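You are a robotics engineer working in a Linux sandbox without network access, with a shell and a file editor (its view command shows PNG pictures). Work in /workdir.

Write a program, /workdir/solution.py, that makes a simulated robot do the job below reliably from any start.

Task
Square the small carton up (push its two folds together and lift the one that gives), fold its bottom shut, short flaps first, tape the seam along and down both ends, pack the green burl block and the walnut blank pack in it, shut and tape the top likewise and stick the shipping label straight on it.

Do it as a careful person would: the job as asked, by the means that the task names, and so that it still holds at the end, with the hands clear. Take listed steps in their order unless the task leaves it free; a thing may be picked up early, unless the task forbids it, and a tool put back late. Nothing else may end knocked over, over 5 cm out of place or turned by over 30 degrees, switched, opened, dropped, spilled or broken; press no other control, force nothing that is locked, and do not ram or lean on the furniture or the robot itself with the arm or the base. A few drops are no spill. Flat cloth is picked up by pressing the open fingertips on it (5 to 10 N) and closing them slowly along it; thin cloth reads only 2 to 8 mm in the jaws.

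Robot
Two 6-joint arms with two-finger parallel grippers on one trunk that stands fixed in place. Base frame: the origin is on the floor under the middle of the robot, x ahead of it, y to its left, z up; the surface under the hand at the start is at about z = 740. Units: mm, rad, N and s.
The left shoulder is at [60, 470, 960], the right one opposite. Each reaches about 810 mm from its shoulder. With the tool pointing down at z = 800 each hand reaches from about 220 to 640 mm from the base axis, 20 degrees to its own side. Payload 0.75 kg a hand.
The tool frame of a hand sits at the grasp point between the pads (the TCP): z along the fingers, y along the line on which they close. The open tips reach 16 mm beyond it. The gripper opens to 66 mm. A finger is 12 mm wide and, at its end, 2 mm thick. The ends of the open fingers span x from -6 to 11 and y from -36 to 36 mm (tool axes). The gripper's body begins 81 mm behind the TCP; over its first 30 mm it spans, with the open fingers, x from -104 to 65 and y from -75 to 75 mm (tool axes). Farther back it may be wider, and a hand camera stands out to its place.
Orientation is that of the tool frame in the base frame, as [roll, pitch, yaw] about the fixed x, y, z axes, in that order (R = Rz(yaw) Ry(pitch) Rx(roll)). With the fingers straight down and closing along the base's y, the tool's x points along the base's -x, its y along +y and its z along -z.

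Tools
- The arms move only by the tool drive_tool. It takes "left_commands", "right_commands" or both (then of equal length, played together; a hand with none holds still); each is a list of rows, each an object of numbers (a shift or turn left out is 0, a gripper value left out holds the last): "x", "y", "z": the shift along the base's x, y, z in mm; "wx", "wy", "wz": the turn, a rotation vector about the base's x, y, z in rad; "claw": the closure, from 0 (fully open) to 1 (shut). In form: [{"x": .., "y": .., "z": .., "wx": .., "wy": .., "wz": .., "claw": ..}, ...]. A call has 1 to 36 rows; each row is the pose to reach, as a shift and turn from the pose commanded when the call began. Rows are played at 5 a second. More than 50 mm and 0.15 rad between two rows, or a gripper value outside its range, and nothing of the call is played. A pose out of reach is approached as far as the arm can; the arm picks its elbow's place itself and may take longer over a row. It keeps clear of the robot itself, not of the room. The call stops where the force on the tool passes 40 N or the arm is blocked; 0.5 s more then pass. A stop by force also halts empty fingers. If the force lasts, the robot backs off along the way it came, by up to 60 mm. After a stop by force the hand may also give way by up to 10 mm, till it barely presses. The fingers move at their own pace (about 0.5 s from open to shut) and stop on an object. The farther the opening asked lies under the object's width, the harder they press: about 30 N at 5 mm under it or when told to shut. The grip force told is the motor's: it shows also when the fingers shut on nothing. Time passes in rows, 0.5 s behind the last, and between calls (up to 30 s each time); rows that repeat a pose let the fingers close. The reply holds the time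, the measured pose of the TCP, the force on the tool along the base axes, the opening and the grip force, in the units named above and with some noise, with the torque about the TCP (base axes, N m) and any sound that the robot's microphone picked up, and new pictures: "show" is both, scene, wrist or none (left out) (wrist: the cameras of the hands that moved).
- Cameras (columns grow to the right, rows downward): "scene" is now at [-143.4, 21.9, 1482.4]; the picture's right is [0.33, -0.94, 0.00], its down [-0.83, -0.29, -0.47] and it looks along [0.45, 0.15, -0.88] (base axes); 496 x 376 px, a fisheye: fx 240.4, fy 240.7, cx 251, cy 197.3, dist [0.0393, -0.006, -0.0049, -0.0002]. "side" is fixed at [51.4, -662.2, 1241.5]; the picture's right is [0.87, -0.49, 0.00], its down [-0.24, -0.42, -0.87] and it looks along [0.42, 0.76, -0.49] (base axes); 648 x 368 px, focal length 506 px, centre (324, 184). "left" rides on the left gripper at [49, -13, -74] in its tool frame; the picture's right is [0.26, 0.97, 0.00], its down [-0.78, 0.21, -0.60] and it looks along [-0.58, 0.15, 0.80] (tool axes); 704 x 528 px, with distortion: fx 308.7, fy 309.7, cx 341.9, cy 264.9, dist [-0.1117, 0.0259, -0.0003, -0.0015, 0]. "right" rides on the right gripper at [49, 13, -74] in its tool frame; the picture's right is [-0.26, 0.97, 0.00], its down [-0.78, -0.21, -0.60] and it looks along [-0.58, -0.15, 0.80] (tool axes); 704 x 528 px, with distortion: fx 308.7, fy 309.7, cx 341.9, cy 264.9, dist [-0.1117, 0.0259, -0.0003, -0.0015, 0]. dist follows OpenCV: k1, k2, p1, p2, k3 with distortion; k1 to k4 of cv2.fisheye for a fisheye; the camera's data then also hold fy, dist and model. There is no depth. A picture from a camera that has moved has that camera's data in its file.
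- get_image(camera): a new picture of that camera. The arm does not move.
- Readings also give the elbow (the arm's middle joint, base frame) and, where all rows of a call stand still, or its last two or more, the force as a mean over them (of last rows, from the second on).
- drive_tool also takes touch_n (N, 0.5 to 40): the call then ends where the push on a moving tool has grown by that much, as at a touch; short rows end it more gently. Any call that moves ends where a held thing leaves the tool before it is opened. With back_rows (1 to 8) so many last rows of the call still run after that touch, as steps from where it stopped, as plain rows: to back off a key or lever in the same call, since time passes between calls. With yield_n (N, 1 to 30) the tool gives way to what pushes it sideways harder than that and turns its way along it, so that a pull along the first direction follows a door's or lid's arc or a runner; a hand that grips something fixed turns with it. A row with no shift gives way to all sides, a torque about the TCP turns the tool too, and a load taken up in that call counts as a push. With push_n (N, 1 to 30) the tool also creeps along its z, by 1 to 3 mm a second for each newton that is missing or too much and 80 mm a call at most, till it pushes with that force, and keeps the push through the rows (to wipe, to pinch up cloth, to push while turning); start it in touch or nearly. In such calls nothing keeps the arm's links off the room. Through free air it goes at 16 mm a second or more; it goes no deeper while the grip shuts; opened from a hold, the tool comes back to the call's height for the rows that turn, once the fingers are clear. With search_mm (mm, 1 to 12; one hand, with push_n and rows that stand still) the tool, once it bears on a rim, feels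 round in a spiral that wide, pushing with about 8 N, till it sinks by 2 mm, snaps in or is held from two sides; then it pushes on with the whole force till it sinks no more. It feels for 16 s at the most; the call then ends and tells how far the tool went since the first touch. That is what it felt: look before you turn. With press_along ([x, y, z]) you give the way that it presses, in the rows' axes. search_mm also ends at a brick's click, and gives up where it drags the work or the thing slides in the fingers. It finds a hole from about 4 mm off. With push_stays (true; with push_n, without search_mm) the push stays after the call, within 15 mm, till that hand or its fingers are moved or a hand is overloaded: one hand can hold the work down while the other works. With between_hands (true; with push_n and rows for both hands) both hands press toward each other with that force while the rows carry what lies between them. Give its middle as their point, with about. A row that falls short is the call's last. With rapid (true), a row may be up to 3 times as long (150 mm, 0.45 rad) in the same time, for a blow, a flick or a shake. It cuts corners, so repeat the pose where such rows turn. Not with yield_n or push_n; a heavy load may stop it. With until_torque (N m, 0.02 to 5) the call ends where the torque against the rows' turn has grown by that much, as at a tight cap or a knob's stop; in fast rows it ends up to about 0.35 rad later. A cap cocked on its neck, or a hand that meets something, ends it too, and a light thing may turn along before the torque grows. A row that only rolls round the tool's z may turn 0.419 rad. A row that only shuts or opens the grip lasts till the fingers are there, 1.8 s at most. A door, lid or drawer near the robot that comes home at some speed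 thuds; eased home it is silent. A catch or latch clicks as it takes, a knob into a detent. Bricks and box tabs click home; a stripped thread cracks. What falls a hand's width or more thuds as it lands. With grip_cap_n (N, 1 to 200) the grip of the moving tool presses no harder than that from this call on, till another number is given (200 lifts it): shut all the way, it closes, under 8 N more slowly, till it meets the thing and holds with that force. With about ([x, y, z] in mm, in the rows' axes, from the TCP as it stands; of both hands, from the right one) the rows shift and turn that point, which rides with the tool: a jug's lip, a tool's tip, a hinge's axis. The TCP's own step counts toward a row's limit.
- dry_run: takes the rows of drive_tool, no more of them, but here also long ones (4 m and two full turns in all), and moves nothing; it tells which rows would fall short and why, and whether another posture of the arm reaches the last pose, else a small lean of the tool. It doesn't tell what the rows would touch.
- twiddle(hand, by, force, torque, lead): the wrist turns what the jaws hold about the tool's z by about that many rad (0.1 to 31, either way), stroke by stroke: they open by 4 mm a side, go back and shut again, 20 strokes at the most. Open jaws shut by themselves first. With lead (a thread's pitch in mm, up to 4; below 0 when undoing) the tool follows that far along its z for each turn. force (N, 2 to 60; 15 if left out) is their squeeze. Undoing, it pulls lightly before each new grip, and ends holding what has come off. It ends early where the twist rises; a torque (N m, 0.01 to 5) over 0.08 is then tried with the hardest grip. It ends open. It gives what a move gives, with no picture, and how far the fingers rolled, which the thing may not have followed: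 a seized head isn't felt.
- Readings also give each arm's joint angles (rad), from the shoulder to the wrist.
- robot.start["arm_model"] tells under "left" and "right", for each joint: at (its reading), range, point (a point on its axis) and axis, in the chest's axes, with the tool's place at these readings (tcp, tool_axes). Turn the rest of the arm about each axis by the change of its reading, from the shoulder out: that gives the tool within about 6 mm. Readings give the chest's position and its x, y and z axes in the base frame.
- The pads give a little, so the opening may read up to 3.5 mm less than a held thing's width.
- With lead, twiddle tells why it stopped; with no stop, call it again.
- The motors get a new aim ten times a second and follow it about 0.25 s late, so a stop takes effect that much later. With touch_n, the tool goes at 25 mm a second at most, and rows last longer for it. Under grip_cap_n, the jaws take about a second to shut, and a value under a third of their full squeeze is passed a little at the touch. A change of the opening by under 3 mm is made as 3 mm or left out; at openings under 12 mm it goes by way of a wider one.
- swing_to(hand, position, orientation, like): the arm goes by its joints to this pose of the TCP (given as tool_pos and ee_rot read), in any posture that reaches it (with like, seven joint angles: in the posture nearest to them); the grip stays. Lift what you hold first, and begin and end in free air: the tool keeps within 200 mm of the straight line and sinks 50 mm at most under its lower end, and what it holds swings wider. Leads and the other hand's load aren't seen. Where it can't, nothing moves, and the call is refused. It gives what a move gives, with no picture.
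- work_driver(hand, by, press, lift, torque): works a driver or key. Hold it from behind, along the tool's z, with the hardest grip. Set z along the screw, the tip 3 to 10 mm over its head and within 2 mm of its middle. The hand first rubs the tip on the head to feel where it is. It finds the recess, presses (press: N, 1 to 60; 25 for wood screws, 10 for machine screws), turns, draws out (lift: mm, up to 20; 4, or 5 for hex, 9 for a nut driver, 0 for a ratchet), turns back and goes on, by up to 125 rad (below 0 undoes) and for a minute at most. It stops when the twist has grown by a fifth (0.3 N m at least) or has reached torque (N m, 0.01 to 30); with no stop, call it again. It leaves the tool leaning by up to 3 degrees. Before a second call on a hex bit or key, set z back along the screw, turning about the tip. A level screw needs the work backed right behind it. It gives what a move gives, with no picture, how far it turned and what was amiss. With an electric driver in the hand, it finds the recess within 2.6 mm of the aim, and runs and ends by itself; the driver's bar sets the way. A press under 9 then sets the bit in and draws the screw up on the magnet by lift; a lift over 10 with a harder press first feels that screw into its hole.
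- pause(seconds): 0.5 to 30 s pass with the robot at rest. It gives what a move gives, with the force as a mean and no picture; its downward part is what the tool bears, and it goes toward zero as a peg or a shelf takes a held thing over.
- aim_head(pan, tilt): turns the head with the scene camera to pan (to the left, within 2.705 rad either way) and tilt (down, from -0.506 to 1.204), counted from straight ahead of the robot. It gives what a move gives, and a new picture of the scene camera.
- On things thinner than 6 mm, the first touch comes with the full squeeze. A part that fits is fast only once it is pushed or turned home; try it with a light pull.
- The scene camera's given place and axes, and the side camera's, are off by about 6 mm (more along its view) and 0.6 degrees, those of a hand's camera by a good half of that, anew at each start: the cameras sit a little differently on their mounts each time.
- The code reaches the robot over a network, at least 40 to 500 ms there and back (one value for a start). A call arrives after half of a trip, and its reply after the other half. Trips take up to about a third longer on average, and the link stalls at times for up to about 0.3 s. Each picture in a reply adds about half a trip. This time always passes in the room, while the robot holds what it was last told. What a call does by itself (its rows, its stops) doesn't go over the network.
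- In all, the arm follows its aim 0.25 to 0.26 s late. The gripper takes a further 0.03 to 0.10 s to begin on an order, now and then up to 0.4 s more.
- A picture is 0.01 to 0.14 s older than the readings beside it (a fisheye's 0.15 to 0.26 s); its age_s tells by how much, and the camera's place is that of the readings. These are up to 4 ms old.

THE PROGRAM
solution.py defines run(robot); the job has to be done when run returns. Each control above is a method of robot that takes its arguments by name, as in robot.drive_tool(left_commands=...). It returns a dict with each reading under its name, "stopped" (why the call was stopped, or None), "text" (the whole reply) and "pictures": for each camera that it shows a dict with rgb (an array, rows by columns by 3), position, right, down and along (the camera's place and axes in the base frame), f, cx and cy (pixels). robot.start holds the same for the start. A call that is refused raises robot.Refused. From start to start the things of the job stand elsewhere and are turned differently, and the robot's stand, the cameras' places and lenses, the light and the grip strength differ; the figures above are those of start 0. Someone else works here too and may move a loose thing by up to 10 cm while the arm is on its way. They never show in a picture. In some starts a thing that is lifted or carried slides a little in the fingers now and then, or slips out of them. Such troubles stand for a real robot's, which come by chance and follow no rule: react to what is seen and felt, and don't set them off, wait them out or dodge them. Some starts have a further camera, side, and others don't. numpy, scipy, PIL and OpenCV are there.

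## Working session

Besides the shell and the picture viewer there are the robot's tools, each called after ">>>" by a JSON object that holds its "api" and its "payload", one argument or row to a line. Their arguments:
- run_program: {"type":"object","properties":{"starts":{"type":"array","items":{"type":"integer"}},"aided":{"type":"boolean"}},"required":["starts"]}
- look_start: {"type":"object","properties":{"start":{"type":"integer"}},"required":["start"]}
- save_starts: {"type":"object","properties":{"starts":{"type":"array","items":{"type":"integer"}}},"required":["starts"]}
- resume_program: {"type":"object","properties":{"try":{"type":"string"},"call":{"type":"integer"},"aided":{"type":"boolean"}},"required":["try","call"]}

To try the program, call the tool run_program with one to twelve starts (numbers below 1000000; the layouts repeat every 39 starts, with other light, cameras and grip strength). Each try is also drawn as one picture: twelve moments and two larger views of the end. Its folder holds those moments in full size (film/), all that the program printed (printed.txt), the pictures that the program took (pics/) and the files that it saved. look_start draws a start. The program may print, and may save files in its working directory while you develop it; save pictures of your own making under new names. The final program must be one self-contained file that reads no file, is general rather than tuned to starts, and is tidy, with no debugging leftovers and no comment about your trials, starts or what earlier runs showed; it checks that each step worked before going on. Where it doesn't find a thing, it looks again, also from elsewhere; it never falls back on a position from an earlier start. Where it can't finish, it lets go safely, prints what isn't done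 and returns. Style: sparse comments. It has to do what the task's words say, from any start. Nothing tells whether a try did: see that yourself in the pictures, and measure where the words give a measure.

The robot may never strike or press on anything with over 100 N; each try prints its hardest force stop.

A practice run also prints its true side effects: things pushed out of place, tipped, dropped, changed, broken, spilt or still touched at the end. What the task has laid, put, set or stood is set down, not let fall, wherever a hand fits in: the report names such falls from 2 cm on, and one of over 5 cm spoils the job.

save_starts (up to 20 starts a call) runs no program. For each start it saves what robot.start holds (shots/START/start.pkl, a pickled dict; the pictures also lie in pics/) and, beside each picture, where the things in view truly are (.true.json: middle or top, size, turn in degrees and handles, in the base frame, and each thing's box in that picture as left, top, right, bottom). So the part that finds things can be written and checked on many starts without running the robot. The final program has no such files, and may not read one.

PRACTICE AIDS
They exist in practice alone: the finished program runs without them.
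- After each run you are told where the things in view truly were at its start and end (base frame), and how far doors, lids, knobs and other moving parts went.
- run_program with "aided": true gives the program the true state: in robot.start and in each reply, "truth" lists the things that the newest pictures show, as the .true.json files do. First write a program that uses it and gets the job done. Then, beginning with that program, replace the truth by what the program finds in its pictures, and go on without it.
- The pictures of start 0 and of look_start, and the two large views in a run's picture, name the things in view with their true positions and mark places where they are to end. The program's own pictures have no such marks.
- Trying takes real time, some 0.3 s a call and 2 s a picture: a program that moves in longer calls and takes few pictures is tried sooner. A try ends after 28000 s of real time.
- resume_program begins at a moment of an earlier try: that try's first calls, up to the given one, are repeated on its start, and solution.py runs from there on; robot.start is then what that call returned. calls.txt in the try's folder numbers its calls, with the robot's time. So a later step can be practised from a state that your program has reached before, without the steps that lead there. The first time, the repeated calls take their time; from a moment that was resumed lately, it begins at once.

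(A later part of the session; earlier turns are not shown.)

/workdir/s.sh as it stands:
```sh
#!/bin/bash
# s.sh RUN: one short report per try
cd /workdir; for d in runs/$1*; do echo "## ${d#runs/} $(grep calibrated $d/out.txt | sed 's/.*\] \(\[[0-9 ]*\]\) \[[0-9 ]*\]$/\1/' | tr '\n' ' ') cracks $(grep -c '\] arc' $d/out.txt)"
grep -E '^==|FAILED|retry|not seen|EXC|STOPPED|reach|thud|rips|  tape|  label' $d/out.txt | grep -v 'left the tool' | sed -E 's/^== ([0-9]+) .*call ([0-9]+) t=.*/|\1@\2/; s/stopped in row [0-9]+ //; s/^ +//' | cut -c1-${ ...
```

>>> {"api": "run_program", "payload": {
  "starts": [9,12,14,20,22,27,29,32,35,23],
  "aided": true
}}

```text
start 9: the program ran to its end; ended at 960 s after 418 calls; force stops 0; side effects: none; picture: runs/088_start9/film.png
truly, at the start (base frame, mm): small carton middle [465.0, -133.0, 742.0], turned -106.0 degrees; green burl block middle [395.0, 119.0, 757.0], turned -73.0 degrees; small carton inside top [422.0, -121.0, 818.0], turned -106.0 degrees; walnut blank pack middle [518.0, 152.0, 751.0], turned -67.0 degrees; shipping label middle [635.0, 156.0, 815.0], turned -78.0 degrees; small carton back bottom flap middle [339.0, -254.0, 751.0], turned to 0.0 degrees (shut 90.0, open 0.0); small carton front bottom flap middle [380.0, -110.0, 742.0], turned to 0.0 degrees (shut 90.0, open 0.0); small carton left bottom flap middle [393.0, -77.0, 748.0], turned to 0.0 degrees (shut 90.0, open 0.0); small carton back wall middle [425.0, -278.0, 751.0], turned to 178.0 degrees (shut 90.0, open 0.0); small carton left wall middle [475.0, -100.0, 748.0], turned to 2.0 degrees (shut 90.0, open 0.0); small carton right bottom flap middle [334.0, -289.0, 744.0], turned to -0.0 degrees (shut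 90.0, open 0.0); small carton back top flap middle [510.0, -302.0, 751.0], turned to 0.0 degrees (shut 90.0, open 0.0); small carton front top flap middle [551.0, -157.0, 742.0], turned to 0.0 degrees (shut 90.0, open 0.0); small carton left top flap middle [556.0, -122.0, 748.0], turned to 0.0 degrees (shut 90.0, open 0.0); maple pen blank middle [447.0, 365.0, 785.0], turned -90.0 degrees; blue sealing ring middle [381.0, 381.0, 767.0], turned -90.0 degrees
truly, at the end (base frame, mm): small carton middle [375.0, -158.0, 792.0], turned 148.0 degrees; green burl block middle [414.0, -91.0, 760.0], turned -122.0 degrees; small carton inside top [416.0, -93.0, 748.0], turned 148.0 degrees; walnut blank pack middle [410.0, -97.0, 788.0], turned -121.0 degrees; shipping label middle [393.0, -122.0, 845.0], turned -121.0 degrees; maple pen blank middle [447.0, 410.0, 785.0], turned -90.0 degrees; maple pen blank middle [447.0, 455.0, 785.0], turned -90.0 degrees; maple pen blank middle [447.0, 365.0, 785.0], turned -90.0 degrees; fittings board middle [415.0, 490.0, 755.0], turned -90.0 degrees; inlet valve middle [442.0, 542.0, 774.0], turned -90.0 degrees; black dial gauge middle [447.0, 600.0, 787.0], turned -90.0 degrees; small carton front top flap middle [395.0, -126.0, 843.0], turned to 90.3 degrees (shut 90.0, open 0.0); small carton left top flap middle [481.0, -132.0, 839.0], turned to 90.0 degrees (shut 90.0, open 0.0)
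truly, parts that move: small carton back bottom flap turns from 90 (shut) to 0 (open) degrees: 0 at the start, 0 to 90.3 on the way, 90 at the end; small carton front bottom flap turns from 90 (shut) to 0 (open) degrees: 0 at the start, -6.4 to 90.4 on the way, 90 at the end; small carton left bottom flap turns from 90 (shut) to 0 (open) degrees: 0 at the start, 0 to 143.2 on the way, 89.7 at the end; small carton back wall turns from 90 (shut) to 0 (open) degrees: 178 at the start, 45 to 178 on the way, 88.5 at the end; small carton left wall turns from 90 (shut) to 0 (open) degrees: 2 at the start, 2 to 135 on the way, 91.5 at the end; small carton right bottom flap turns from 90 (shut) to 0 (open) degrees: -0 at the start, -0 to 144.7 on the way, 89.7 at the end; small carton back top flap turns from 90 (shut) to 0 (open) degrees: 0 at the start, -37.1 to 90.4 on the way, 90.3 at the end; small carton front top flap turns from 90 (shut) to 0 (open) degrees: 0 at the start, -73 to 90.4 on the way, 90.3 at the end

start 12: the program ran to its end; ended at 906 s after 420 calls; force stops 0; side effects: none; picture: runs/088_start12/film.png
truly, at the start (base frame, mm): small carton middle [465.0, -68.0, 742.0], turned -110.0 degrees; green burl block middle [364.0, 123.0, 757.0], turned -167.0 degrees; small carton inside top [423.0, -52.0, 818.0], turned -110.0 degrees; walnut blank pack middle [335.0, 215.0, 751.0], turned 4.0 degrees; shipping label middle [505.0, 190.0, 815.0], turned -90.0 degrees; small carton back bottom flap middle [329.0, -177.0, 751.0], turned to 0.0 degrees (shut 90.0, open 0.0); small carton front bottom flap middle [382.0, -37.0, 742.0], turned to 0.0 degrees (shut 90.0, open 0.0); small carton left bottom flap middle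 [397.0, -5.0, 748.0], turned to 0.0 degrees (shut 90.0, open 0.0); small carton right bottom flap middle [321.0, -211.0, 744.0], turned to -0.0 degrees (shut 90.0, open 0.0); small carton back wall middle [413.0, -208.0, 751.0], turned to 178.0 degrees (shut 90.0, open 0.0); small carton left wall middle [477.0, -35.0, 748.0], turned to 2.0 degrees (shut 90.0, open 0.0); small carton back top flap middle [496.0, -239.0, 751.0], turned to 0.0 degrees (shut 90.0, open 0.0); small carton front top flap middle [548.0, -99.0, 742.0], turned to 0.0 degrees (shut 90.0, open 0.0); small carton left top flap middle [557.0, -64.0, 748.0], turned to 0.0 degrees (shut 90.0, open 0.0); maple pen blank middle [347.0, 365.0, 785.0], turned -90.0 degrees; label feeder middle [531.0, 190.0, 777.0], turned -90.0 degrees
truly, at the end (base frame, mm): small carton middle [325.0, -155.0, 792.0], turned 148.0 degrees; green burl block middle [363.0, -88.0, 760.0], turned 60.0 degrees; small carton inside top [365.0, -90.0, 748.0], turned 148.0 degrees; walnut blank pack middle [361.0, -89.0, 788.0], turned 59.0 degrees; shipping label middle [346.0, -114.0, 845.0], turned -122.0 degrees; maple pen blank middle [347.0, 410.0, 785.0], turned -90.0 degrees; maple pen blank middle [347.0, 455.0, 785.0], turned -90.0 degrees; maple pen blank middle [347.0, 365.0, 785.0], turned -90.0 degrees; inlet valve middle [342.0, 542.0, 774.0], turned -90.0 degrees; fittings board middle [315.0, 490.0, 755.0], turned -90.0 degrees; black dial gauge middle [347.0, 600.0, 787.0], turned -90.0 degrees; red tape gun middle [429.0, -494.0, 769.0], turned 5.0 degrees; small carton front top flap middle [345.0, -123.0, 843.0], turned to 90.4 degrees (shut 90.0, open 0.0); small carton left top flap middle [425.0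, -129.0, 838.0], turned to 91.0 degrees (shut 90.0, open 0.0); chamber lid middle [512.0, 530.0, 760.0], turned -90.0 degrees
truly, parts that move: small carton back bottom flap turns from 90 (shut) to 0 (open) degrees: 0 at the start, 0 to 90.3 on the way, 90 at the end; small carton front bottom flap turns from 90 (shut) to 0 (open) degrees: 0 at the start, 0 to 90.4 on the way, 90 at the end; small carton left bottom flap turns from 90 (shut) to 0 (open) degrees: 0 at the start, 0 to 144.1 on the way, 89.7 at the end; small carton right bottom flap turns from 90 (shut) to 0 (open) degrees: -0 at the start, -0 to 145.7 on the way, 89.7 at the end; small carton back wall turns from 90 (shut) to 0 (open) degrees: 178 at the start, 45 to 178 on the way, 91.8 at the end; small carton left wall turns from 90 (shut) to 0 (open) degrees: 2 at the start, 2 to 135 on the way, 88.2 at the end; small carton back top flap turns from 90 (shut) to 0 (open) degrees: 0 at the start, -40.1 to 90.4 on the way, 90.3 at the end; small carton front top flap turns from 90 (shut) to 0 (open) degrees: 0 at the start, -73.9 to 90.6 on the way, 90.4 at the end

start 14: the program ran to its end; ended at 924 s after 389 calls; force stops 0; side effects: none; picture: runs/088_start14/film.png
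truly, at the start (base frame, mm): small carton middle [455.0, -50.0, 742.0], turned -66.0 degrees; green burl block middle [326.0, 163.0, 757.0], turned -74.0 degrees; small carton inside top [414.0, -68.0, 818.0], turned -66.0 degrees; walnut blank pack middle [487.0, 288.0, 751.0], turned -105.0 degrees; shipping label middle [575.0, 227.0, 815.0], turned -88.0 degrees; small carton left bottom flap middle [363.0, -53.0, 748.0], turned to 0.0 degrees (shut 90.0, open 0.0); small carton front bottom flap middle [374.0, -86.0, 742.0], turned to 0.0 degrees (shut 90.0, open 0.0); small carton left wall middle [441.0, -18.0, 748.0], turned to 2.0 degrees (shut 90.0, open 0.0); maple pen blank middle [397.0, 415.0, 785.0], turned -90.0 degrees; small carton left top flap middle [518.0, 17.0, 748.0], turned to 0.0 degrees (shut 90.0, open 0.0); blue sealing ring middle [331.0, 431.0, 767.0], turned -90.0 degrees; label feeder middle [601.0, 228.0, 777.0], turned -88.0 degrees; small carton back bottom flap middle [435.0, -223.0, 751.0], turned to 0.0 degrees (shut 90.0, open 0.0); maple pen blank middle [397.0, 460.0, 785.0], turned -90.0 degrees; small carton front top flap middle [536.0, -14.0, 742.0], turned to 0.0 degrees (shut 90.0, open 0.0); small carton back wall middle [516.0, -187.0, 751.0], turned to 178.0 degrees (shut 90.0, open 0.0)
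truly, at the end (base frame, mm): small carton middle [331.0, -149.0, 792.0], turned 149.0 degrees; green burl block middle [367.0, -84.0, 760.0], turned 57.0 degrees; small carton inside top [371.0, -84.0, 748.0], turned 149.0 degrees; walnut blank pack middle [363.0, -88.0, 788.0], turned -121.0 degrees; shipping label middle [347.0, -104.0, 845.0], turned -121.0 degrees; maple pen blank middle [397.0, 415.0, 785.0], turned -90.0 degrees; maple pen blank middle [397.0, 460.0, 785.0], turned -90.0 degrees; maple pen blank middle [397.0, 505.0, 785.0], turned -90.0 degrees; fittings board middle [365.0, 540.0, 755.0], turned -90.0 degrees; inlet valve middle [392.0, 592.0, 774.0], turned -90.0 degrees; black dial gauge middle [397.0, 650.0, 787.0], turned -90.0 degrees; small carton front top flap middle [351.0, -117.0, 843.0], turned to 90.3 degrees (shut 90.0, open 0.0); red tape gun middle [487.0, -411.0, 769.0], turned 0.0 degrees; small carton left top flap middle [433.0, -122.0, 839.0], turned to 90.0 degrees (shut 90.0, open 0.0)
truly, parts that move: small carton left bottom flap turns from 90 (shut) to 0 (open) degrees: 0 at the start, 0 to 143.7 on the way, 89.7 at the end; small carton front bottom flap turns from 90 (shut) to 0 (open) degrees: 0 at the start, -1.4 to 90.5 on the way, 90 at the end; small carton left wall turns from 90 (shut) to 0 (open) degrees: 2 at the start, 2 to 135 on the way, 89 at the end; small carton left top flap turns from 90 (shut) to 0 (open) degrees: 0 at the start, 0 to 146.4 on the way, 90 at the end; small carton back bottom flap turns from 90 (shut) to 0 (open) degrees: 0 at the start, -1.5 to 90.5 on the way, 90 at the end; small carton front top flap turns from 90 (shut) to 0 (open) degrees: 0 at the start, -74.8 to 90.4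 on the way, 90.3 at the end; small carton back wall turns from 90 (shut) to 0 (open) degrees: 178 at the start, 45 to 178 on the way, 91 at the end; small carton back top flap turns from 90 (shut) to 0 (open) degrees: 0 at the start, -38.1 to 90.4 on the way, 90.3 at the end

start 20: the program ran to its end; ended at 1074 s after 529 calls; force stops 0; side effects: none; picture: runs/088_start20/film.png
truly, at the start (base frame, mm): small carton middle [322.0, -3.0, 742.0], turned -88.0 degrees; green burl block middle [311.0, 202.0, 757.0], turned 121.0 degrees; small carton inside top [277.0, -4.0, 818.0], turned -88.0 degrees; walnut blank pack middle [335.0, 360.0, 751.0], turned 14.0 degrees; shipping label middle [522.0, 292.0, 815.0], turned -86.0 degrees; maple pen blank middle [347.0, 465.0, 785.0], turned -90.0 degrees; label feeder middle [548.0, 294.0, 777.0], turned -86.0 degrees; small carton back wall middle [326.0, -152.0, 751.0], turned to 178.0 degrees (shut 90.0, open 0.0); small carton left wall middle [320.0, 32.0, 748.0], turned to 2.0 degrees (shut 90.0, open 0.0); small carton front top flap middle [410.0, 0.0, 742.0], turned to 0.0 degrees (shut 90.0, open 0.0); small carton left top flap middle [405.0, 35.0, 748.0], turned to 0.0 degrees (shut 90.0, open 0.0); small carton back top flap middle [415.0, -150.0, 751.0], turned to 0.0 degrees (shut 90.0, open 0.0); maple pen blank middle [347.0, 510.0, 785.0], turned -90.0 degrees; blue sealing ring middle [281.0, 481.0, 767.0], turned -90.0 degrees; small carton front bottom flap middle [233.0, -5.0, 742.0], turned to 0.0 degrees (shut 90.0, open 0.0); small carton left bottom flap middle [236.0, 30.0, 748.0], turned to 0.0 degrees (shut 90.0, open 0.0)
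truly, at the end (base frame, mm): small carton middle [330.0, -156.0, 792.0], turned 149.0 degrees; green burl block middle [368.0, -93.0, 760.0], turned 60.0 degrees; small carton inside top [369.0, -90.0, 748.0], turned 149.0 degrees; walnut blank pack middle [365.0, -97.0, 788.0], turned 60.0 degrees; shipping label middle [522.0, 292.0, 815.0], turned -86.0 degrees; maple pen blank middle [347.0, 465.0, 785.0], turned -90.0 degrees; maple pen blank middle [347.0, 510.0, 785.0], turned -90.0 degrees; blue sealing ring middle [281.0, 481.0, 767.0], turned -90.0 degrees; maple pen blank middle [347.0, 555.0, 785.0], turned -90.0 degrees; blue sealing ring middle [281.0, 537.0, 767.0], turned -90.0 degrees; wide steel washer middle [281.0, 593.0, 767.0], turned -90.0 degrees; push-in hose tail middle [347.0, 598.0, 769.0], turned -90.0 degrees; fittings board middle [315.0, 590.0, 755.0], turned -90.0 degrees; inlet valve middle [342.0, 642.0, 774.0], turned -90.0 degrees; small carton front top flap middle [349.0, -123.0, 843.0], turned to 90.4 degrees (shut 90.0, open 0.0); wide steel washer middle [281.0, 649.0, 767.0], turned -90.0 degrees
truly, parts that move: small carton back wall turns from 90 (shut) to 0 (open) degrees: 178 at the start, 45 to 178 on the way, 89.4 at the end; small carton left wall turns from 90 (shut) to 0 (open) degrees: 2 at the start, 2 to 135 on the way, 90.6 at the end; small carton front top flap turns from 90 (shut) to 0 (open) degrees: 0 at the start, -75 to 90.8 on the way, 90.4 at the end; small carton left top flap turns from 90 (shut) to 0 (open) degrees: 0 at the start, 0 to 145.6 on the way, 91.6 at the end; small carton back top flap turns from 90 (shut) to 0 (open) degrees: 0 at the start, -44.1 to 90.7 on the way, 90.4 at the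 end; small carton front bottom flap turns from 90 (shut) to 0 (open) degrees: 0 at the start, -0.7 to 90.6 on the way, 90 at the end; small carton left bottom flap turns from 90 (shut) to 0 (open) degrees: 0 at the start, 0 to 144.1 on the way, 89.7 at the end; small carton back bottom flap turns from 90 (shut) to 0 (open) degrees: 0 at the start, -0.6 to 90.6 on the way, 90 at the end

start 22: the program ran to its end; ended at 1151 s after 527 calls; force stops 0; side effects: none; picture: runs/088_start22/film.png
truly, at the start (base frame, mm): small carton middle [474.0, -217.0, 742.0], turned -130.0 degrees; green burl block middle [403.0, 56.0, 757.0], turned -77.0 degrees; small carton inside top [440.0, -188.0, 818.0], turned -130.0 degrees; walnut blank pack middle [362.0, 178.0, 751.0], turned -159.0 degrees; shipping label middle [494.0, 61.0, 815.0], turned -92.0 degrees; label feeder middle [520.0, 60.0, 777.0], turned -92.0 degrees; maple pen blank middle [347.0, 265.0, 785.0], turned -90.0 degrees; small carton back bottom flap middle [310.0, -275.0, 751.0], turned to 0.0 degrees (shut 90.0, open 0.0); small carton front bottom flap middle [406.0, -160.0, 742.0], turned to 0.0 degrees (shut 90.0, open 0.0); small carton left bottom flap middle [431.0, -135.0, 748.0], turned to 0.0 degrees (shut 90.0, open 0.0); small carton back wall middle [378.0, -332.0, 751.0], turned to 178.0 degrees (shut 90.0, open 0.0); small carton left wall middle [497.0, -190.0, 748.0], turned to 2.0 degrees (shut 90.0, open 0.0); small carton right bottom flap middle [290.0, -304.0, 744.0], turned to -0.0 degrees (shut 90.0, open 0.0); small carton right wall middle [355.0, -359.0, 744.0], turned to 2.0 degrees (shut 90.0, open 0.0); blue sealing ring middle [281.0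, 281.0, 767.0], turned -90.0 degrees; maple pen blank middle [347.0, 310.0, 785.0], turned -90.0 degrees
truly, at the end (base frame, mm): small carton middle [324.0, -147.0, 792.0], turned 148.0 degrees; green burl block middle [367.0, -79.0, 760.0], turned -121.0 degrees; small carton inside top [364.0, -82.0, 748.0], turned 148.0 degrees; walnut blank pack middle [365.0, -81.0, 788.0], turned -122.0 degrees; shipping label middle [349.0, -112.0, 845.0], turned -124.0 degrees; black dial gauge middle [347.0, 500.0, 787.0], turned -90.0 degrees; maple pen blank middle [347.0, 355.0, 785.0], turned -90.0 degrees; inlet valve middle [342.0, 442.0, 774.0], turned -90.0 degrees; maple pen blank middle [347.0, 310.0, 785.0], turned -90.0 degrees; fittings board middle [315.0, 390.0, 755.0], turned -90.0 degrees; maple pen blank middle [347.0, 265.0, 785.0], turned -90.0 degrees; small carton front top flap middle [344.0, -115.0, 843.0], turned to 90.3 degrees (shut 90.0, open 0.0); red tape gun middle [384.0, -626.0, 769.0], turned 6.0 degrees; chamber lid middle [512.0, 430.0, 760.0], turned -90.0 degrees; small carton left top flap middle [429.0, -121.0, 839.0], turned to 90.1 degrees (shut 90.0, open 0.0)
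truly, parts that move: small carton back bottom flap turns from 90 (shut) to 0 (open) degrees: 0 at the start, 0 to 90.3 on the way, 90 at the end; small carton front bottom flap turns from 90 (shut) to 0 (open) degrees: 0 at the start, -0.8 to 90.3 on the way, 90 at the end; small carton left bottom flap turns from 90 (shut) to 0 (open) degrees: 0 at the start, 0 to 143.4 on the way, 89.7 at the end; small carton back wall turns from 90 (shut) to 0 (open) degrees: 178 at the start, 45 to 178 on the way, 88.3 at the end; small carton left wall turns from 90 (shut) to 0 (open) degrees: 2 at the start, 2 to 135 on the way, 91.7 at the end; small carton right bottom flap turns from 90 (shut) to 0 (open) degrees: -0 at the start, -0 to 145.4 on the way, 89.7 at the end; small carton right wall turns from 90 (shut) to 0 (open) degrees: 2 at the start, 2 to 135 on the way, 91.7 at the end; small carton left top flap turns from 90 (shut) to 0 (open) degrees: 0 at the start, 0 to 145.2 on the way, 90.1 at the end

start 27: the program ran to its end; ended at 570 s after 292 calls; force stops 0; side effects: none; picture: runs/088_start27/film.png
truly, at the start (base frame, mm): small carton middle [442.0, -94.0, 742.0], turned -116.0 degrees; green burl block middle [369.0, 130.0, 757.0], turned -177.0 degrees; small carton inside top [402.0, -74.0, 818.0], turned -116.0 degrees; walnut blank pack middle [388.0, 264.0, 751.0], turned -40.0 degrees; shipping label middle [527.0, 123.0, 815.0], turned -61.0 degrees; small carton left bottom flap middle [381.0, -25.0, 748.0], turned to 0.0 degrees (shut 90.0, open 0.0); label feeder middle [550.0, 136.0, 777.0], turned -61.0 degrees; small carton front bottom flap middle [362.0, -55.0, 742.0], turned to 0.0 degrees (shut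 90.0, open 0.0); maple pen blank middle [347.0, 365.0, 785.0], turned -90.0 degrees; small carton back bottom flap middle [296.0, -189.0, 751.0], turned to 0.0 degrees (shut 90.0, open 0.0); small carton left wall middle [458.0, -63.0, 748.0], turned to 2.0 degrees (shut 90.0, open 0.0); blue sealing ring middle [281.0, 381.0, 767.0], turned -90.0 degrees; small carton right bottom flap middle [284.0, -222.0, 744.0], turned to -0.0 degrees (shut 90.0, open 0.0); maple pen blank middle [347.0, 410.0, 785.0], turned -90.0 degrees; small carton back wall middle [375.0, -228.0, 751.0], turned to 178.0 degrees (shut 90.0, open 0.0); blue sealing ring middle [281.0, 437.0, 767.0], turned -90.0 degrees
truly, at the end (base frame, mm): small carton middle [272.0, -166.0, 866.0], turned -41.0 degrees; green burl block middle [369.0, 130.0, 757.0], turned -177.0 degrees; small carton inside top [322.0, -108.0, 911.0], turned -41.0 degrees; walnut blank pack middle [388.0, 264.0, 751.0], turned -40.0 degrees; shipping label middle [527.0, 123.0, 815.0], turned -61.0 degrees; maple pen blank middle [347.0, 410.0, 785.0], turned -90.0 degrees; maple pen blank middle [347.0, 455.0, 785.0], turned -90.0 degrees; small carton front bottom flap middle [292.0, -142.0, 940.0], turned to 53.6 degrees (shut 90.0, open 0.0); maple pen blank middle [347.0, 365.0, 785.0], turned -90.0 degrees; blue sealing ring middle [281.0, 381.0, 767.0], turned -90.0 degrees; small carton right bottom flap middle [379.0, -156.0, 915.0], turned to 88.0 degrees (shut 90.0, open 0.0); inlet valve middle [342.0, 542.0, 774.0], turned -90.0 degrees; fittings board middle [315.0, 490.0, 755.0], turned -90.0 degrees; black dial gauge middle [347.0, 600.0, 787.0], turned -90.0 degrees; small carton right wall middle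 [408.0, -181.0, 866.0], turned to 89.1 degrees (shut 90.0, open 0.0); small carton back bottom flap middle [354.0, -74.0, 940.0], turned to 53.5 degrees (shut 90.0, open 0.0)
truly, parts that move: small carton left bottom flap turns from 90 (shut) to 0 (open) degrees: 0 at the start, 0 to 143.7 on the way, 87.8 at the end; small carton front bottom flap turns from 90 (shut) to 0 (open) degrees: 0 at the start, -0.5 to 90.8 on the way, 53.6 at the end; small carton back bottom flap turns from 90 (shut) to 0 (open) degrees: 0 at the start, 0 to 90.7 on the way, 53.5 at the end; small carton left wall turns from 90 (shut) to 0 (open) degrees: 2 at the start, 2 to 135 on the way, 89.1 at the end; small carton right bottom flap turns from 90 (shut) to 0 (open) degrees: -0 at the start, -0 to 145.3 on the way, 88 at the end; small carton back wall turns from 90 (shut) to 0 (open) degrees: 178 at the start, 45 to 178 on the way, 90.9 at the end; small carton left top flap turns from 90 (shut) to 0 (open) degrees: 0 at the start, 0 to 0 on the way, -0 at the end; small carton front top flap turns from 90 (shut) to 0 (open) degrees: 0 at the start, -4.2 to 4.2 on the way, 1.3 at the end

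start 29: the program ran to its end; ended at 965 s after 474 calls; force stops 0; side effects: none; picture: runs/088_start29/film.png
truly, at the start (base frame, mm): small carton middle [403.0, -51.0, 742.0], turned -85.0 degrees; green burl block middle [364.0, 122.0, 757.0], turned -173.0 degrees; small carton inside top [359.0, -54.0, 818.0], turned -85.0 degrees; walnut blank pack middle [393.0, 247.0, 751.0], turned -29.0 degrees; shipping label middle [555.0, 140.0, 815.0], turned -96.0 degrees; small carton front bottom flap middle [315.0, -58.0, 742.0], turned to 0.0 degrees (shut 90.0, open 0.0); small carton left bottom flap middle [316.0, -23.0, 748.0], turned to 0.0 degrees (shut 90.0, open 0.0); small carton left wall middle [401.0, -16.0, 748.0], turned to 2.0 degrees (shut 90.0, open 0.0); small carton back bottom flap middle [327.0, -207.0, 751.0], turned to 0.0 degrees (shut 90.0, open 0.0); small carton back wall middle [416.0, -200.0, 751.0], turned to 178.0 degrees (shut 90.0, open 0.0); small carton left top flap middle [485.0, -9.0, 748.0], turned to 0.0 degrees (shut 90.0, open 0.0); small carton right bottom flap middle [334.0, -242.0, 744.0], turned to -0.0 degrees (shut 90.0, open 0.0); small carton front top flap middle [492.0, -44.0, 742.0], turned to 0.0 degrees (shut 90.0, open 0.0); small carton back top flap middle [504.0, -193.0, 751.0], turned to 0.0 degrees (shut 90.0, open 0.0); maple pen blank middle [397.0, 365.0, 785.0], turned -90.0 degrees; blue sealing ring middle [331.0, 381.0, 767.0], turned -90.0 degrees
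truly, at the end (base frame, mm): small carton middle [330.0, -159.0, 792.0], turned 148.0 degrees; green burl block middle [363.0, -95.0, 760.0], turned -121.0 degrees; small carton inside top [371.0, -94.0, 748.0], turned 148.0 degrees; walnut blank pack middle [366.0, -95.0, 788.0], turned -122.0 degrees; shipping label middle [349.0, -117.0, 845.0], turned -122.0 degrees; maple pen blank middle [397.0, 410.0, 785.0], turned -90.0 degrees; maple pen blank middle [397.0, 455.0, 785.0], turned -90.0 degrees; maple pen blank middle [397.0, 365.0, 785.0], turned -90.0 degrees; fittings board middle [365.0, 490.0, 755.0], turned -90.0 degrees; inlet valve middle [392.0, 542.0, 774.0], turned -90.0 degrees; black dial gauge middle [397.0, 600.0, 787.0], turned -90.0 degrees; small carton front top flap middle [350.0, -127.0, 843.0], turned to 90.3 degrees (shut 90.0, open 0.0); red tape gun middle [454.0, -516.0, 769.0], turned 23.0 degrees; small carton left top flap middle [431.0, -133.0, 839.0], turned to 90.0 degrees (shut 90.0, open 0.0); small carton right top flap middle [307.0, -53.0, 839.0], turned to 90.0 degrees (shut 90.0, open 0.0); small carton left wall middle [464.0, -152.0, 792.0], turned to 88.4 degrees (shut 90.0, open 0.0)
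truly, parts that move: small carton front bottom flap turns from 90 (shut) to 0 (open) degrees: 0 at the start, -3.7 to 90.6 on the way, 90 at the end; small carton left bottom flap turns from 90 (shut) to 0 (open) degrees: 0 at the start, 0 to 144.7 on the way, 89.7 at the end; small carton left wall turns from 90 (shut) to 0 (open) degrees: 2 at the start, 2 to 135 on the way, 88.4 at the end; small carton back bottom flap turns from 90 (shut) to 0 (open) degrees: 0 at the start, -1.5 to 90.4 on the way, 90 at the end; small carton back wall turns from 90 (shut) to 0 (open) degrees: 178 at the start, 45 to 178 on the way, 91.6 at the end; small carton left top flap turns from 90 (shut) to 0 (open) degrees: 0 at the start, 0 to 147.1 on the way, 90 at the end; small carton right bottom flap turns from 90 (shut) to 0 (open) degrees: -0 at the start, -0 to 146.1 on the way, 89.7 at the end; small carton front top flap turns from 90 (shut) to 0 (open) degrees: 0 at the start, -73.6 to 90.6 on the way, 90.3 at the end

start 32: the program ran to its end; ended at 598 s after 265 calls; force stops 0; side effects: none; picture: runs/088_start32/film.png
truly, at the start (base frame, mm): small carton middle [417.0, -20.0, 742.0], turned -84.0 degrees; green burl block middle [390.0, 190.0, 757.0], turned -5.0 degrees; small carton inside top [373.0, -24.0, 818.0], turned -84.0 degrees; walnut blank pack middle [404.0, 340.0, 751.0], turned 96.0 degrees; shipping label middle [584.0, 305.0, 815.0], turned -118.0 degrees; small carton front bottom flap middle [329.0, -29.0, 742.0], turned to 0.0 degrees (shut 90.0, open 0.0); small carton left bottom flap middle [329.0, 6.0, 748.0], turned to 0.0 degrees (shut 90.0, open 0.0); small carton back bottom flap middle [345.0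, -178.0, 751.0], turned to 0.0 degrees (shut 90.0, open 0.0); small carton left wall middle [413.0, 15.0, 748.0], turned to 2.0 degrees (shut 90.0, open 0.0); maple pen blank middle [397.0, 465.0, 785.0], turned -90.0 degrees; small carton back wall middle [433.0, -169.0, 751.0], turned to 178.0 degrees (shut 90.0, open 0.0); maple pen blank middle [397.0, 510.0, 785.0], turned -90.0 degrees; label feeder middle [607.0, 292.0, 777.0], turned -118.0 degrees; blue sealing ring middle [331.0, 481.0, 767.0], turned -90.0 degrees; small carton left top flap middle [498.0, 24.0, 748.0], turned to 0.0 degrees (shut 90.0, open 0.0); small carton front top flap middle [505.0, -10.0, 742.0], turned to 0.0 degrees (shut 90.0, open 0.0)
truly, at the end (base frame, mm): small carton middle [255.0, -165.0, 866.0], turned -48.0 degrees; green burl block middle [390.0, 190.0, 757.0], turned -5.0 degrees; small carton inside top [312.0, -114.0, 911.0], turned -48.0 degrees; walnut blank pack middle [404.0, 340.0, 751.0], turned 96.0 degrees; shipping label middle [584.0, 305.0, 815.0], turned -118.0 degrees; small carton front bottom flap middle [278.0, -145.0, 940.0], turned to 53.5 degrees (shut 90.0, open 0.0); small carton right bottom flap middle [363.0, -169.0, 914.0], turned to 88.2 degrees (shut 90.0, open 0.0); blue sealing ring middle [331.0, 481.0, 767.0], turned -90.0 degrees; maple pen blank middle [397.0, 465.0, 785.0], turned -90.0 degrees; small carton right wall middle [388.0, -198.0, 866.0], turned to 88.5 degrees (shut 90.0, open 0.0); maple pen blank middle [397.0, 510.0, 785.0], turned -90.0 degrees; blue sealing ring middle [331.0, 537.0, 767.0], turned -90.0 degrees; maple pen blank middle [397.0, 555.0, 785.0], turned -90.0 degrees; wide steel washer middle [331.0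, 593.0, 767.0], turned -90.0 degrees; small carton back bottom flap middle [348.0, -85.0, 940.0], turned to 53.5 degrees (shut 90.0, open 0.0); push-in hose tail middle [397.0, 598.0, 769.0], turned -90.0 degrees
truly, parts that move: small carton front bottom flap turns from 90 (shut) to 0 (open) degrees: 0 at the start, -1.7 to 90.8 on the way, 53.5 at the end; small carton left bottom flap turns from 90 (shut) to 0 (open) degrees: 0 at the start, 0 to 143.8 on the way, 88.3 at the end; small carton back bottom flap turns from 90 (shut) to 0 (open) degrees: 0 at the start, -1.4 to 90.7 on the way, 53.5 at the end; small carton left wall turns from 90 (shut) to 0 (open) degrees: 2 at the start, 2 to 135 on the way, 88.5 at the end; small carton back wall turns from 90 (shut) to 0 (open) degrees: 178 at the start, 45 to 178 on the way, 91.5 at the end; small carton left top flap turns from 90 (shut) to 0 (open) degrees: 0 at the start, 0 to 0 on the way, 0 at the end; small carton front top flap turns from 90 (shut) to 0 (open) degrees: 0 at the start, -5.2 to 4.2 on the way, 1.4 at the end; small carton back top flap turns from 90 (shut) to 0 (open) degrees: 0 at the start, -1.9 to 8.3 on the way, 0.7 at the end

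start 35: the program ran to its end; ended at 1124 s after 511 calls; force stops 0; side effects: none; picture: runs/088_start35/film.png
truly, at the start (base frame, mm): green burl block middle [396.0, -19.0, 757.0], turned 98.0 degrees; small carton inside top [483.0, -211.0, 818.0], turned -119.0 degrees; walnut blank pack middle [357.0, 135.0, 751.0], turned 6.0 degrees; shipping label middle [513.0, 1.0, 815.0], turned -117.0 degrees; small carton back bottom flap middle [371.0, -321.0, 751.0], turned to 0.0 degrees (shut 90.0, open 0.0); small carton right bottom flap middle [358.0, -353.0, 744.0], turned to -0.0 degrees (shut 90.0, open 0.0); small carton front bottom flap middle [444.0, -190.0, 742.0], turned to 0.0 degrees (shut 90.0, open 0.0); small carton back wall middle [449.0, -364.0, 751.0], turned to 178.0 degrees (shut 90.0, open 0.0); small carton left bottom flap middle [465.0, -161.0, 748.0], turned to 0.0 degrees (shut 90.0, open 0.0); small carton left wall middle [539.0, -202.0, 748.0], turned to 2.0 degrees (shut 90.0, open 0.0); small carton back top flap middle [526.0, -407.0, 751.0], turned to 0.0 degrees (shut 90.0, open 0.0); maple pen blank middle [397.0, 215.0, 785.0], turned -90.0 degrees; blue sealing ring middle [331.0, 231.0, 767.0], turned -90.0 degrees; small carton front top flap middle [600.0, -276.0, 742.0], turned to 0.0 degrees (shut 90.0, open 0.0); small carton left top flap middle [613.0, -244.0, 748.0], turned to 0.0 degrees (shut 90.0, open 0.0); maple pen blank middle [397.0, 260.0, 785.0], turned -90.0 degrees
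truly, at the end (base frame, mm): small carton middle [322.0, -159.0, 792.0], turned 142.0 degrees; green burl block middle [377.0, -91.0, 760.0], turned 50.0 degrees; small carton inside top [369.0, -98.0, 748.0], turned 142.0 degrees; walnut blank pack middle [373.0, -97.0, 788.0], turned 50.0 degrees; shipping label middle [350.0, -122.0, 845.0], turned -128.0 degrees; black dial gauge middle [397.0, 450.0, 787.0], turned -90.0 degrees; inlet valve middle [392.0, 392.0, 774.0], turned -90.0 degrees; maple pen blank middle [397.0, 305.0, 785.0], turned -90.0 degrees; fittings board middle [365.0, 340.0, 755.0], turned -90.0 degrees; maple pen blank middle [397.0, 260.0, 785.0], turned -90.0 degrees; blue sealing ring middle [331.0, 231.0, 767.0], turned -90.0 degrees; maple pen blank middle [397.0, 215.0, 785.0], turned -90.0 degrees; small carton front top flap middle [345.0, -129.0, 843.0], turned to 90.3 degrees (shut 90.0, open 0.0); small carton left top flap middle [429.0, -144.0, 839.0], turned to 90.0 degrees (shut 90.0, open 0.0); small carton left wall middle [458.0, -168.0, 792.0], turned to 91.2 degrees (shut 90.0, open 0.0); red tape gun middle [469.0, -621.0, 769.0], turned 7.0 degrees
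truly, parts that move: small carton back bottom flap turns from 90 (shut) to 0 (open) degrees: 0 at the start, -2.6 to 90.4 on the way, 90 at the end; small carton right bottom flap turns from 90 (shut) to 0 (open) degrees: -0 at the start, -0 to 145.3 on the way, 89.7 at the end; small carton front bottom flap turns from 90 (shut) to 0 (open) degrees: 0 at the start, -3.6 to 90.5 on the way, 90 at the end; small carton back wall turns from 90 (shut) to 0 (open) degrees: 178 at the start, 45 to 178 on the way, 88.8 at the end; small carton left bottom flap turns from 90 (shut) to 0 (open) degrees: 0 at the start, 0 to 143.6 on the way, 89.7 at the end; small carton left wall turns from 90 (shut) to 0 (open) degrees: 2 at the start, 2 to 135 on the way, 91.2 at the end; small carton back top flap turns from 90 (shut) to 0 (open) degrees: 0 at the start, -43.1 to 90.5 on the way, 90.2 at the end; small carton front top flap turns from 90 (shut) to 0 (open) degrees: 0 at the start, -74.4 to 90.7 on the way, 90.3 at the end

start 23: the program ran to its end; ended at 900 s after 386 calls; force stops 0; side effects: none; picture: runs/088_start23/film.png
truly, at the start (base frame, mm): small carton middle [369.0, -76.0, 742.0], turned -73.0 degrees; green burl block middle [478.0, 152.0, 757.0], turned 83.0 degrees; small carton inside top [326.0, -89.0, 818.0], turned -73.0 degrees; walnut blank pack middle [354.0, 194.0, 751.0], turned 53.0 degrees; shipping label middle [575.0, 149.0, 815.0], turned -106.0 degrees; small carton left wall middle [358.0, -42.0, 748.0], turned to 2.0 degrees (shut 90.0, open 0.0); small carton left bottom flap middle [277.0, -67.0, 748.0], turned to 0.0 degrees (shut 90.0, open 0.0); small carton front bottom flap middle [284.0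, -102.0, 742.0], turned to 0.0 degrees (shut 90.0, open 0.0); small carton back wall middle [413.0, -219.0, 751.0], turned to 178.0 degrees (shut 90.0, open 0.0); small carton left top flap middle [439.0, -17.0, 748.0], turned to 0.0 degrees (shut 90.0, open 0.0); small carton front top flap middle [453.0, -49.0, 742.0], turned to 0.0 degrees (shut 90.0, open 0.0); small carton back bottom flap middle [328.0, -245.0, 751.0], turned to 0.0 degrees (shut 90.0, open 0.0); small carton right wall middle [424.0, -252.0, 744.0], turned to 2.0 degrees (shut 90.0, open 0.0); small carton back top flap middle [498.0, -192.0, 751.0], turned to 0.0 degrees (shut 90.0, open 0.0); small carton right bottom flap middle [343.0, -277.0, 744.0], turned to -0.0 degrees (shut 90.0, open 0.0); small carton right top flap middle [505.0, -227.0, 744.0], turned to -0.0 degrees (shut 90.0, open 0.0)
truly, at the end (base frame, mm): small carton middle [327.0, -156.0, 792.0], turned 147.0 degrees; green burl block middle [366.0, -89.0, 760.0], turned 58.0 degrees; small carton inside top [369.0, -92.0, 748.0], turned 147.0 degrees; walnut blank pack middle [367.0, -92.0, 788.0], turned 57.0 degrees; shipping label middle [348.0, -116.0, 845.0], turned -123.0 degrees; maple pen blank middle [400.0, 429.0, 785.0], turned -88.0 degrees; maple pen blank middle [402.0, 384.0, 785.0], turned -88.0 degrees; maple pen blank middle [403.0, 339.0, 785.0], turned -88.0 degrees; inlet valve middle [392.0, 515.0, 774.0], turned -88.0 degrees; black dial gauge middle [395.0, 573.0, 787.0], turned -88.0 degrees; fittings board middle [367.0, 463.0, 755.0], turned -88.0 degrees; small carton front top flap middle [348.0, -124.0, 843.0], turned to 90.3 degrees (shut 90.0, open 0.0); small carton left top flap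 middle [428.0, -132.0, 839.0], turned to 90.2 degrees (shut 90.0, open 0.0); chamber lid middle [562.0, 480.0, 760.0], turned -90.0 degrees; small carton left wall middle [461.0, -152.0, 792.0], turned to 88.2 degrees (shut 90.0, open 0.0); small carton right top flap middle [306.0, -50.0, 839.0], turned to 90.1 degrees (shut 90.0, open 0.0)
truly, parts that move: small carton left wall turns from 90 (shut) to 0 (open) degrees: 2 at the start, 2 to 135 on the way, 88.2 at the end; small carton left bottom flap turns from 90 (shut) to 0 (open) degrees: 0 at the start, 0 to 144.8 on the way, 89.7 at the end; small carton front bottom flap turns from 90 (shut) to 0 (open) degrees: 0 at the start, -0.5 to 90.4 on the way, 90 at the end; small carton back wall turns from 90 (shut) to 0 (open) degrees: 178 at the start, 45 to 178 on the way, 91.8 at the end; small carton left top flap turns from 90 (shut) to 0 (open) degrees: 0 at the start, 0 to 146.5 on the way, 90.2 at the end; small carton front top flap turns from 90 (shut) to 0 (open) degrees: 0 at the start, -74.9 to 90.5 on the way, 90.3 at the end; small carton back bottom flap turns from 90 (shut) to 0 (open) degrees: 0 at the start, 0 to 90.4 on the way, 90 at the end; small carton right wall turns from 90 (shut) to 0 (open) degrees: 2 at the start, 2 to 135 on the way, 88.2 at the end
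```

```bash
cd /workdir && ./s.sh 088
```

```text
## 088_start12 [30 31 34 28 50] [52 46 44 29 48]  cracks 1
|0@2 |1@33 |2@63 |3@122 |4@131 |5@160 rips [2, 2, 1] tape 1.00 1.00 1.00 |6@228 |7@237 |8@291 |9@311 rips [2, 3, 1] tape 0.83 1.00 1.00 |10@379 label [0 0] 0.0 |11@410 == END t=906 ottom [363 -89 -32 88 -2 90 91 90 90] 

## 088_start14 [28 28 34 40 33] [38 50 35 44 59]  cracks 1
|0@2 |1@33 |2@46 |3@93 |4@102 |5@131 rips [2, 3, 1] tape 1.00 1.00 1.00 |6@197 |7@207 |8@263 |9@284 rips [2, 3, 1] tape 1.00 1.00 1.00 |10@351 label [-9 2] 0.1 |11@379 == END t=924 ottom [370 -83 -31 89 -2 90 90 90 90] 

## 088_start20 [27 41 35 32 44] [52 65 64 16 50]  cracks 1
|0@2 |1@33 |2@46 |3@95 |4@104 |5@133 rips [2, 3, 1] tape 1.00 1.00 1.00 |6@200 |7@210 |8@257 |9@277 FAILED: the right hand can't reach [265. -39. 947.] FAILED: the tape gun has shifted in the hand FAILED: the right hand can't reach [249. -62. 950.] FAILED: the tape gun has shifted in the hand EXC Failed('the tape gun has shifted in the hand') [('run', 2289), ('attempt', 1709), ('attempt', 1704), ('tap 

## 088_start22 [25 33 29 19 38] [51 45 55 22 29]  cracks 1
|0@2 |1@34 |2@71 |3@128 |4@137 |5@166 rips [1, 3, 1] [219] heard: thud FAILED: the right hand lost what it held rips [2, 0, 0] tape 1.00 1.00 1.00 |6@319 |7@344 |8@396 |9@417 rips [2, 3, 1] tape 1.00 1.00 1.00 |10@486 label [2 -4] -2.2 |11@517 == END t=1150 ottom [366 -83 -32 92 -2 90 90 90 90] 

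## 088_start23 [32 37 40 54 44] [61 66 67 26 57]  cracks 1
|0@2 |1@33 |2@46 |3@95 |4@104 |5@133 rips [2, 2, 1] tape 1.00 1.00 1.00 |6@198 |7@207 |8@263 |9@283 rips [2, 3, 1] tape 1.00 1.00 1.00 |10@345 label [-2 0] 0.5 |11@376 == END t=900 ottom [367 -91 -33 88 -3 90 90 90 90] 

## 088_start27 [30 26 36 21 44] [59 56 57 31 50]  cracks 1
|0@2 |1@33 |2@46 |3@93 |4@102 |5@131 [143] heard: thud FAILED: the right hand lost what it held retry: the right hand can't reach [ 489. -557.  853.] FAILED: the right hand can't reach [ 489. -557.  853.] retry: the right hand can't reach [ 489. -557.  853.] FAILED: the right hand can't reach [ 489. -557.  853.] retry: the right hand can't reach [ 489. -557.  853.] FAILED: the right hand can't reach [ 489. -557.  853.] retry: the right hand can't reach [ 489. -557.  853.] FAILED: the right hand can't reach [ 489. -557.  853.] EXC Failed("the right hand can't reach [ 489. -557.  853.]") [('fetch_gun', 2076), ('fetch_gun', 2065), ('move 

## 088_start29 [37 40 37 45 51] [66 54 62 29 57]  cracks 1
|0@2 |1@33 |2@46 |3@94 |4@103 |5@132 rips [2, 3, 0] tape 1.00 1.00 1.00 |6@198 |7@215 |8@263 |9@283 rips [2, 2, 0] tape 0.83 0.55 1.00 FAILED: the tape doesn't cover the seam and both ends rips [2, 2, 0] tape 0.92 1.00 1.00 |10@433 label [-4 0] 0.1 |11@464 == END t=965 ottom [369 -93 -32 88 -3 90 90 90 90] 

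## 088_start32 [37 34 47 39 45] [55 53 60 34 51]  cracks 1
|0@2 |1@33 |2@46 |3@104 |4@113 |5@142 [153] heard: thud retry: the right hand lost what it held the tape gun not seen at once FAILED: the tape gun can't be seen the tape gun not seen at once FAILED: the tape gun can't be seen the tape gun not seen at once FAILED: the tape gun can't be seen the tape gun not seen at once FAILED: the tape gun can't be seen the tape gun not seen at once FAILED: the tape gun can't be seen EXC Failed("the tape gun can't be seen") [('attempt', 1704), ('tape', 2017), ('fetch_gun', 2062), ('see_gun',  

## 088_start35 [28 36 41 22 49] [55 39 41 33 44]  cracks 1
|0@2 |1@33 |2@72 [76] left hand out of reach, approached as far as the arm can: row 3 (row 3: joint 2 at its end (1 is at the s |3@131 |4@140 |5@171 retry: the right hand lost what it held rips [2, 3, 1] tape 1.00 1.00 1.00 |6@252 |7@277 |8@330 |9@350 [362] heard: thud FAILED: the right hand lost what it held retry: the right hand lost what it held rips [2, 3, 1] tape 1.00 1.00 1.00 |10@470 label [-2 0] 0.0 |11@501 == END t=1124 ottom [370 -100 -38 91 -2 90 90 90 90] 

## 088_start9 [31 31 29 31 56] [56 62 62 33 53]  cracks 1
|0@2 |1@33 |2@70 |3@118 |4@127 |5@156 rips [2, 3, 1] tape 1.00 1.00 1.00 |6@224 |7@241 |8@288 |9@308 rips [2, 2, 1] tape 0.92 1.00 1.00 |10@377 label [-5 -7] 1.2 |11@408 == END t=959 ottom [417 -94 -32 92 -2 90 90 90 90] 
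```

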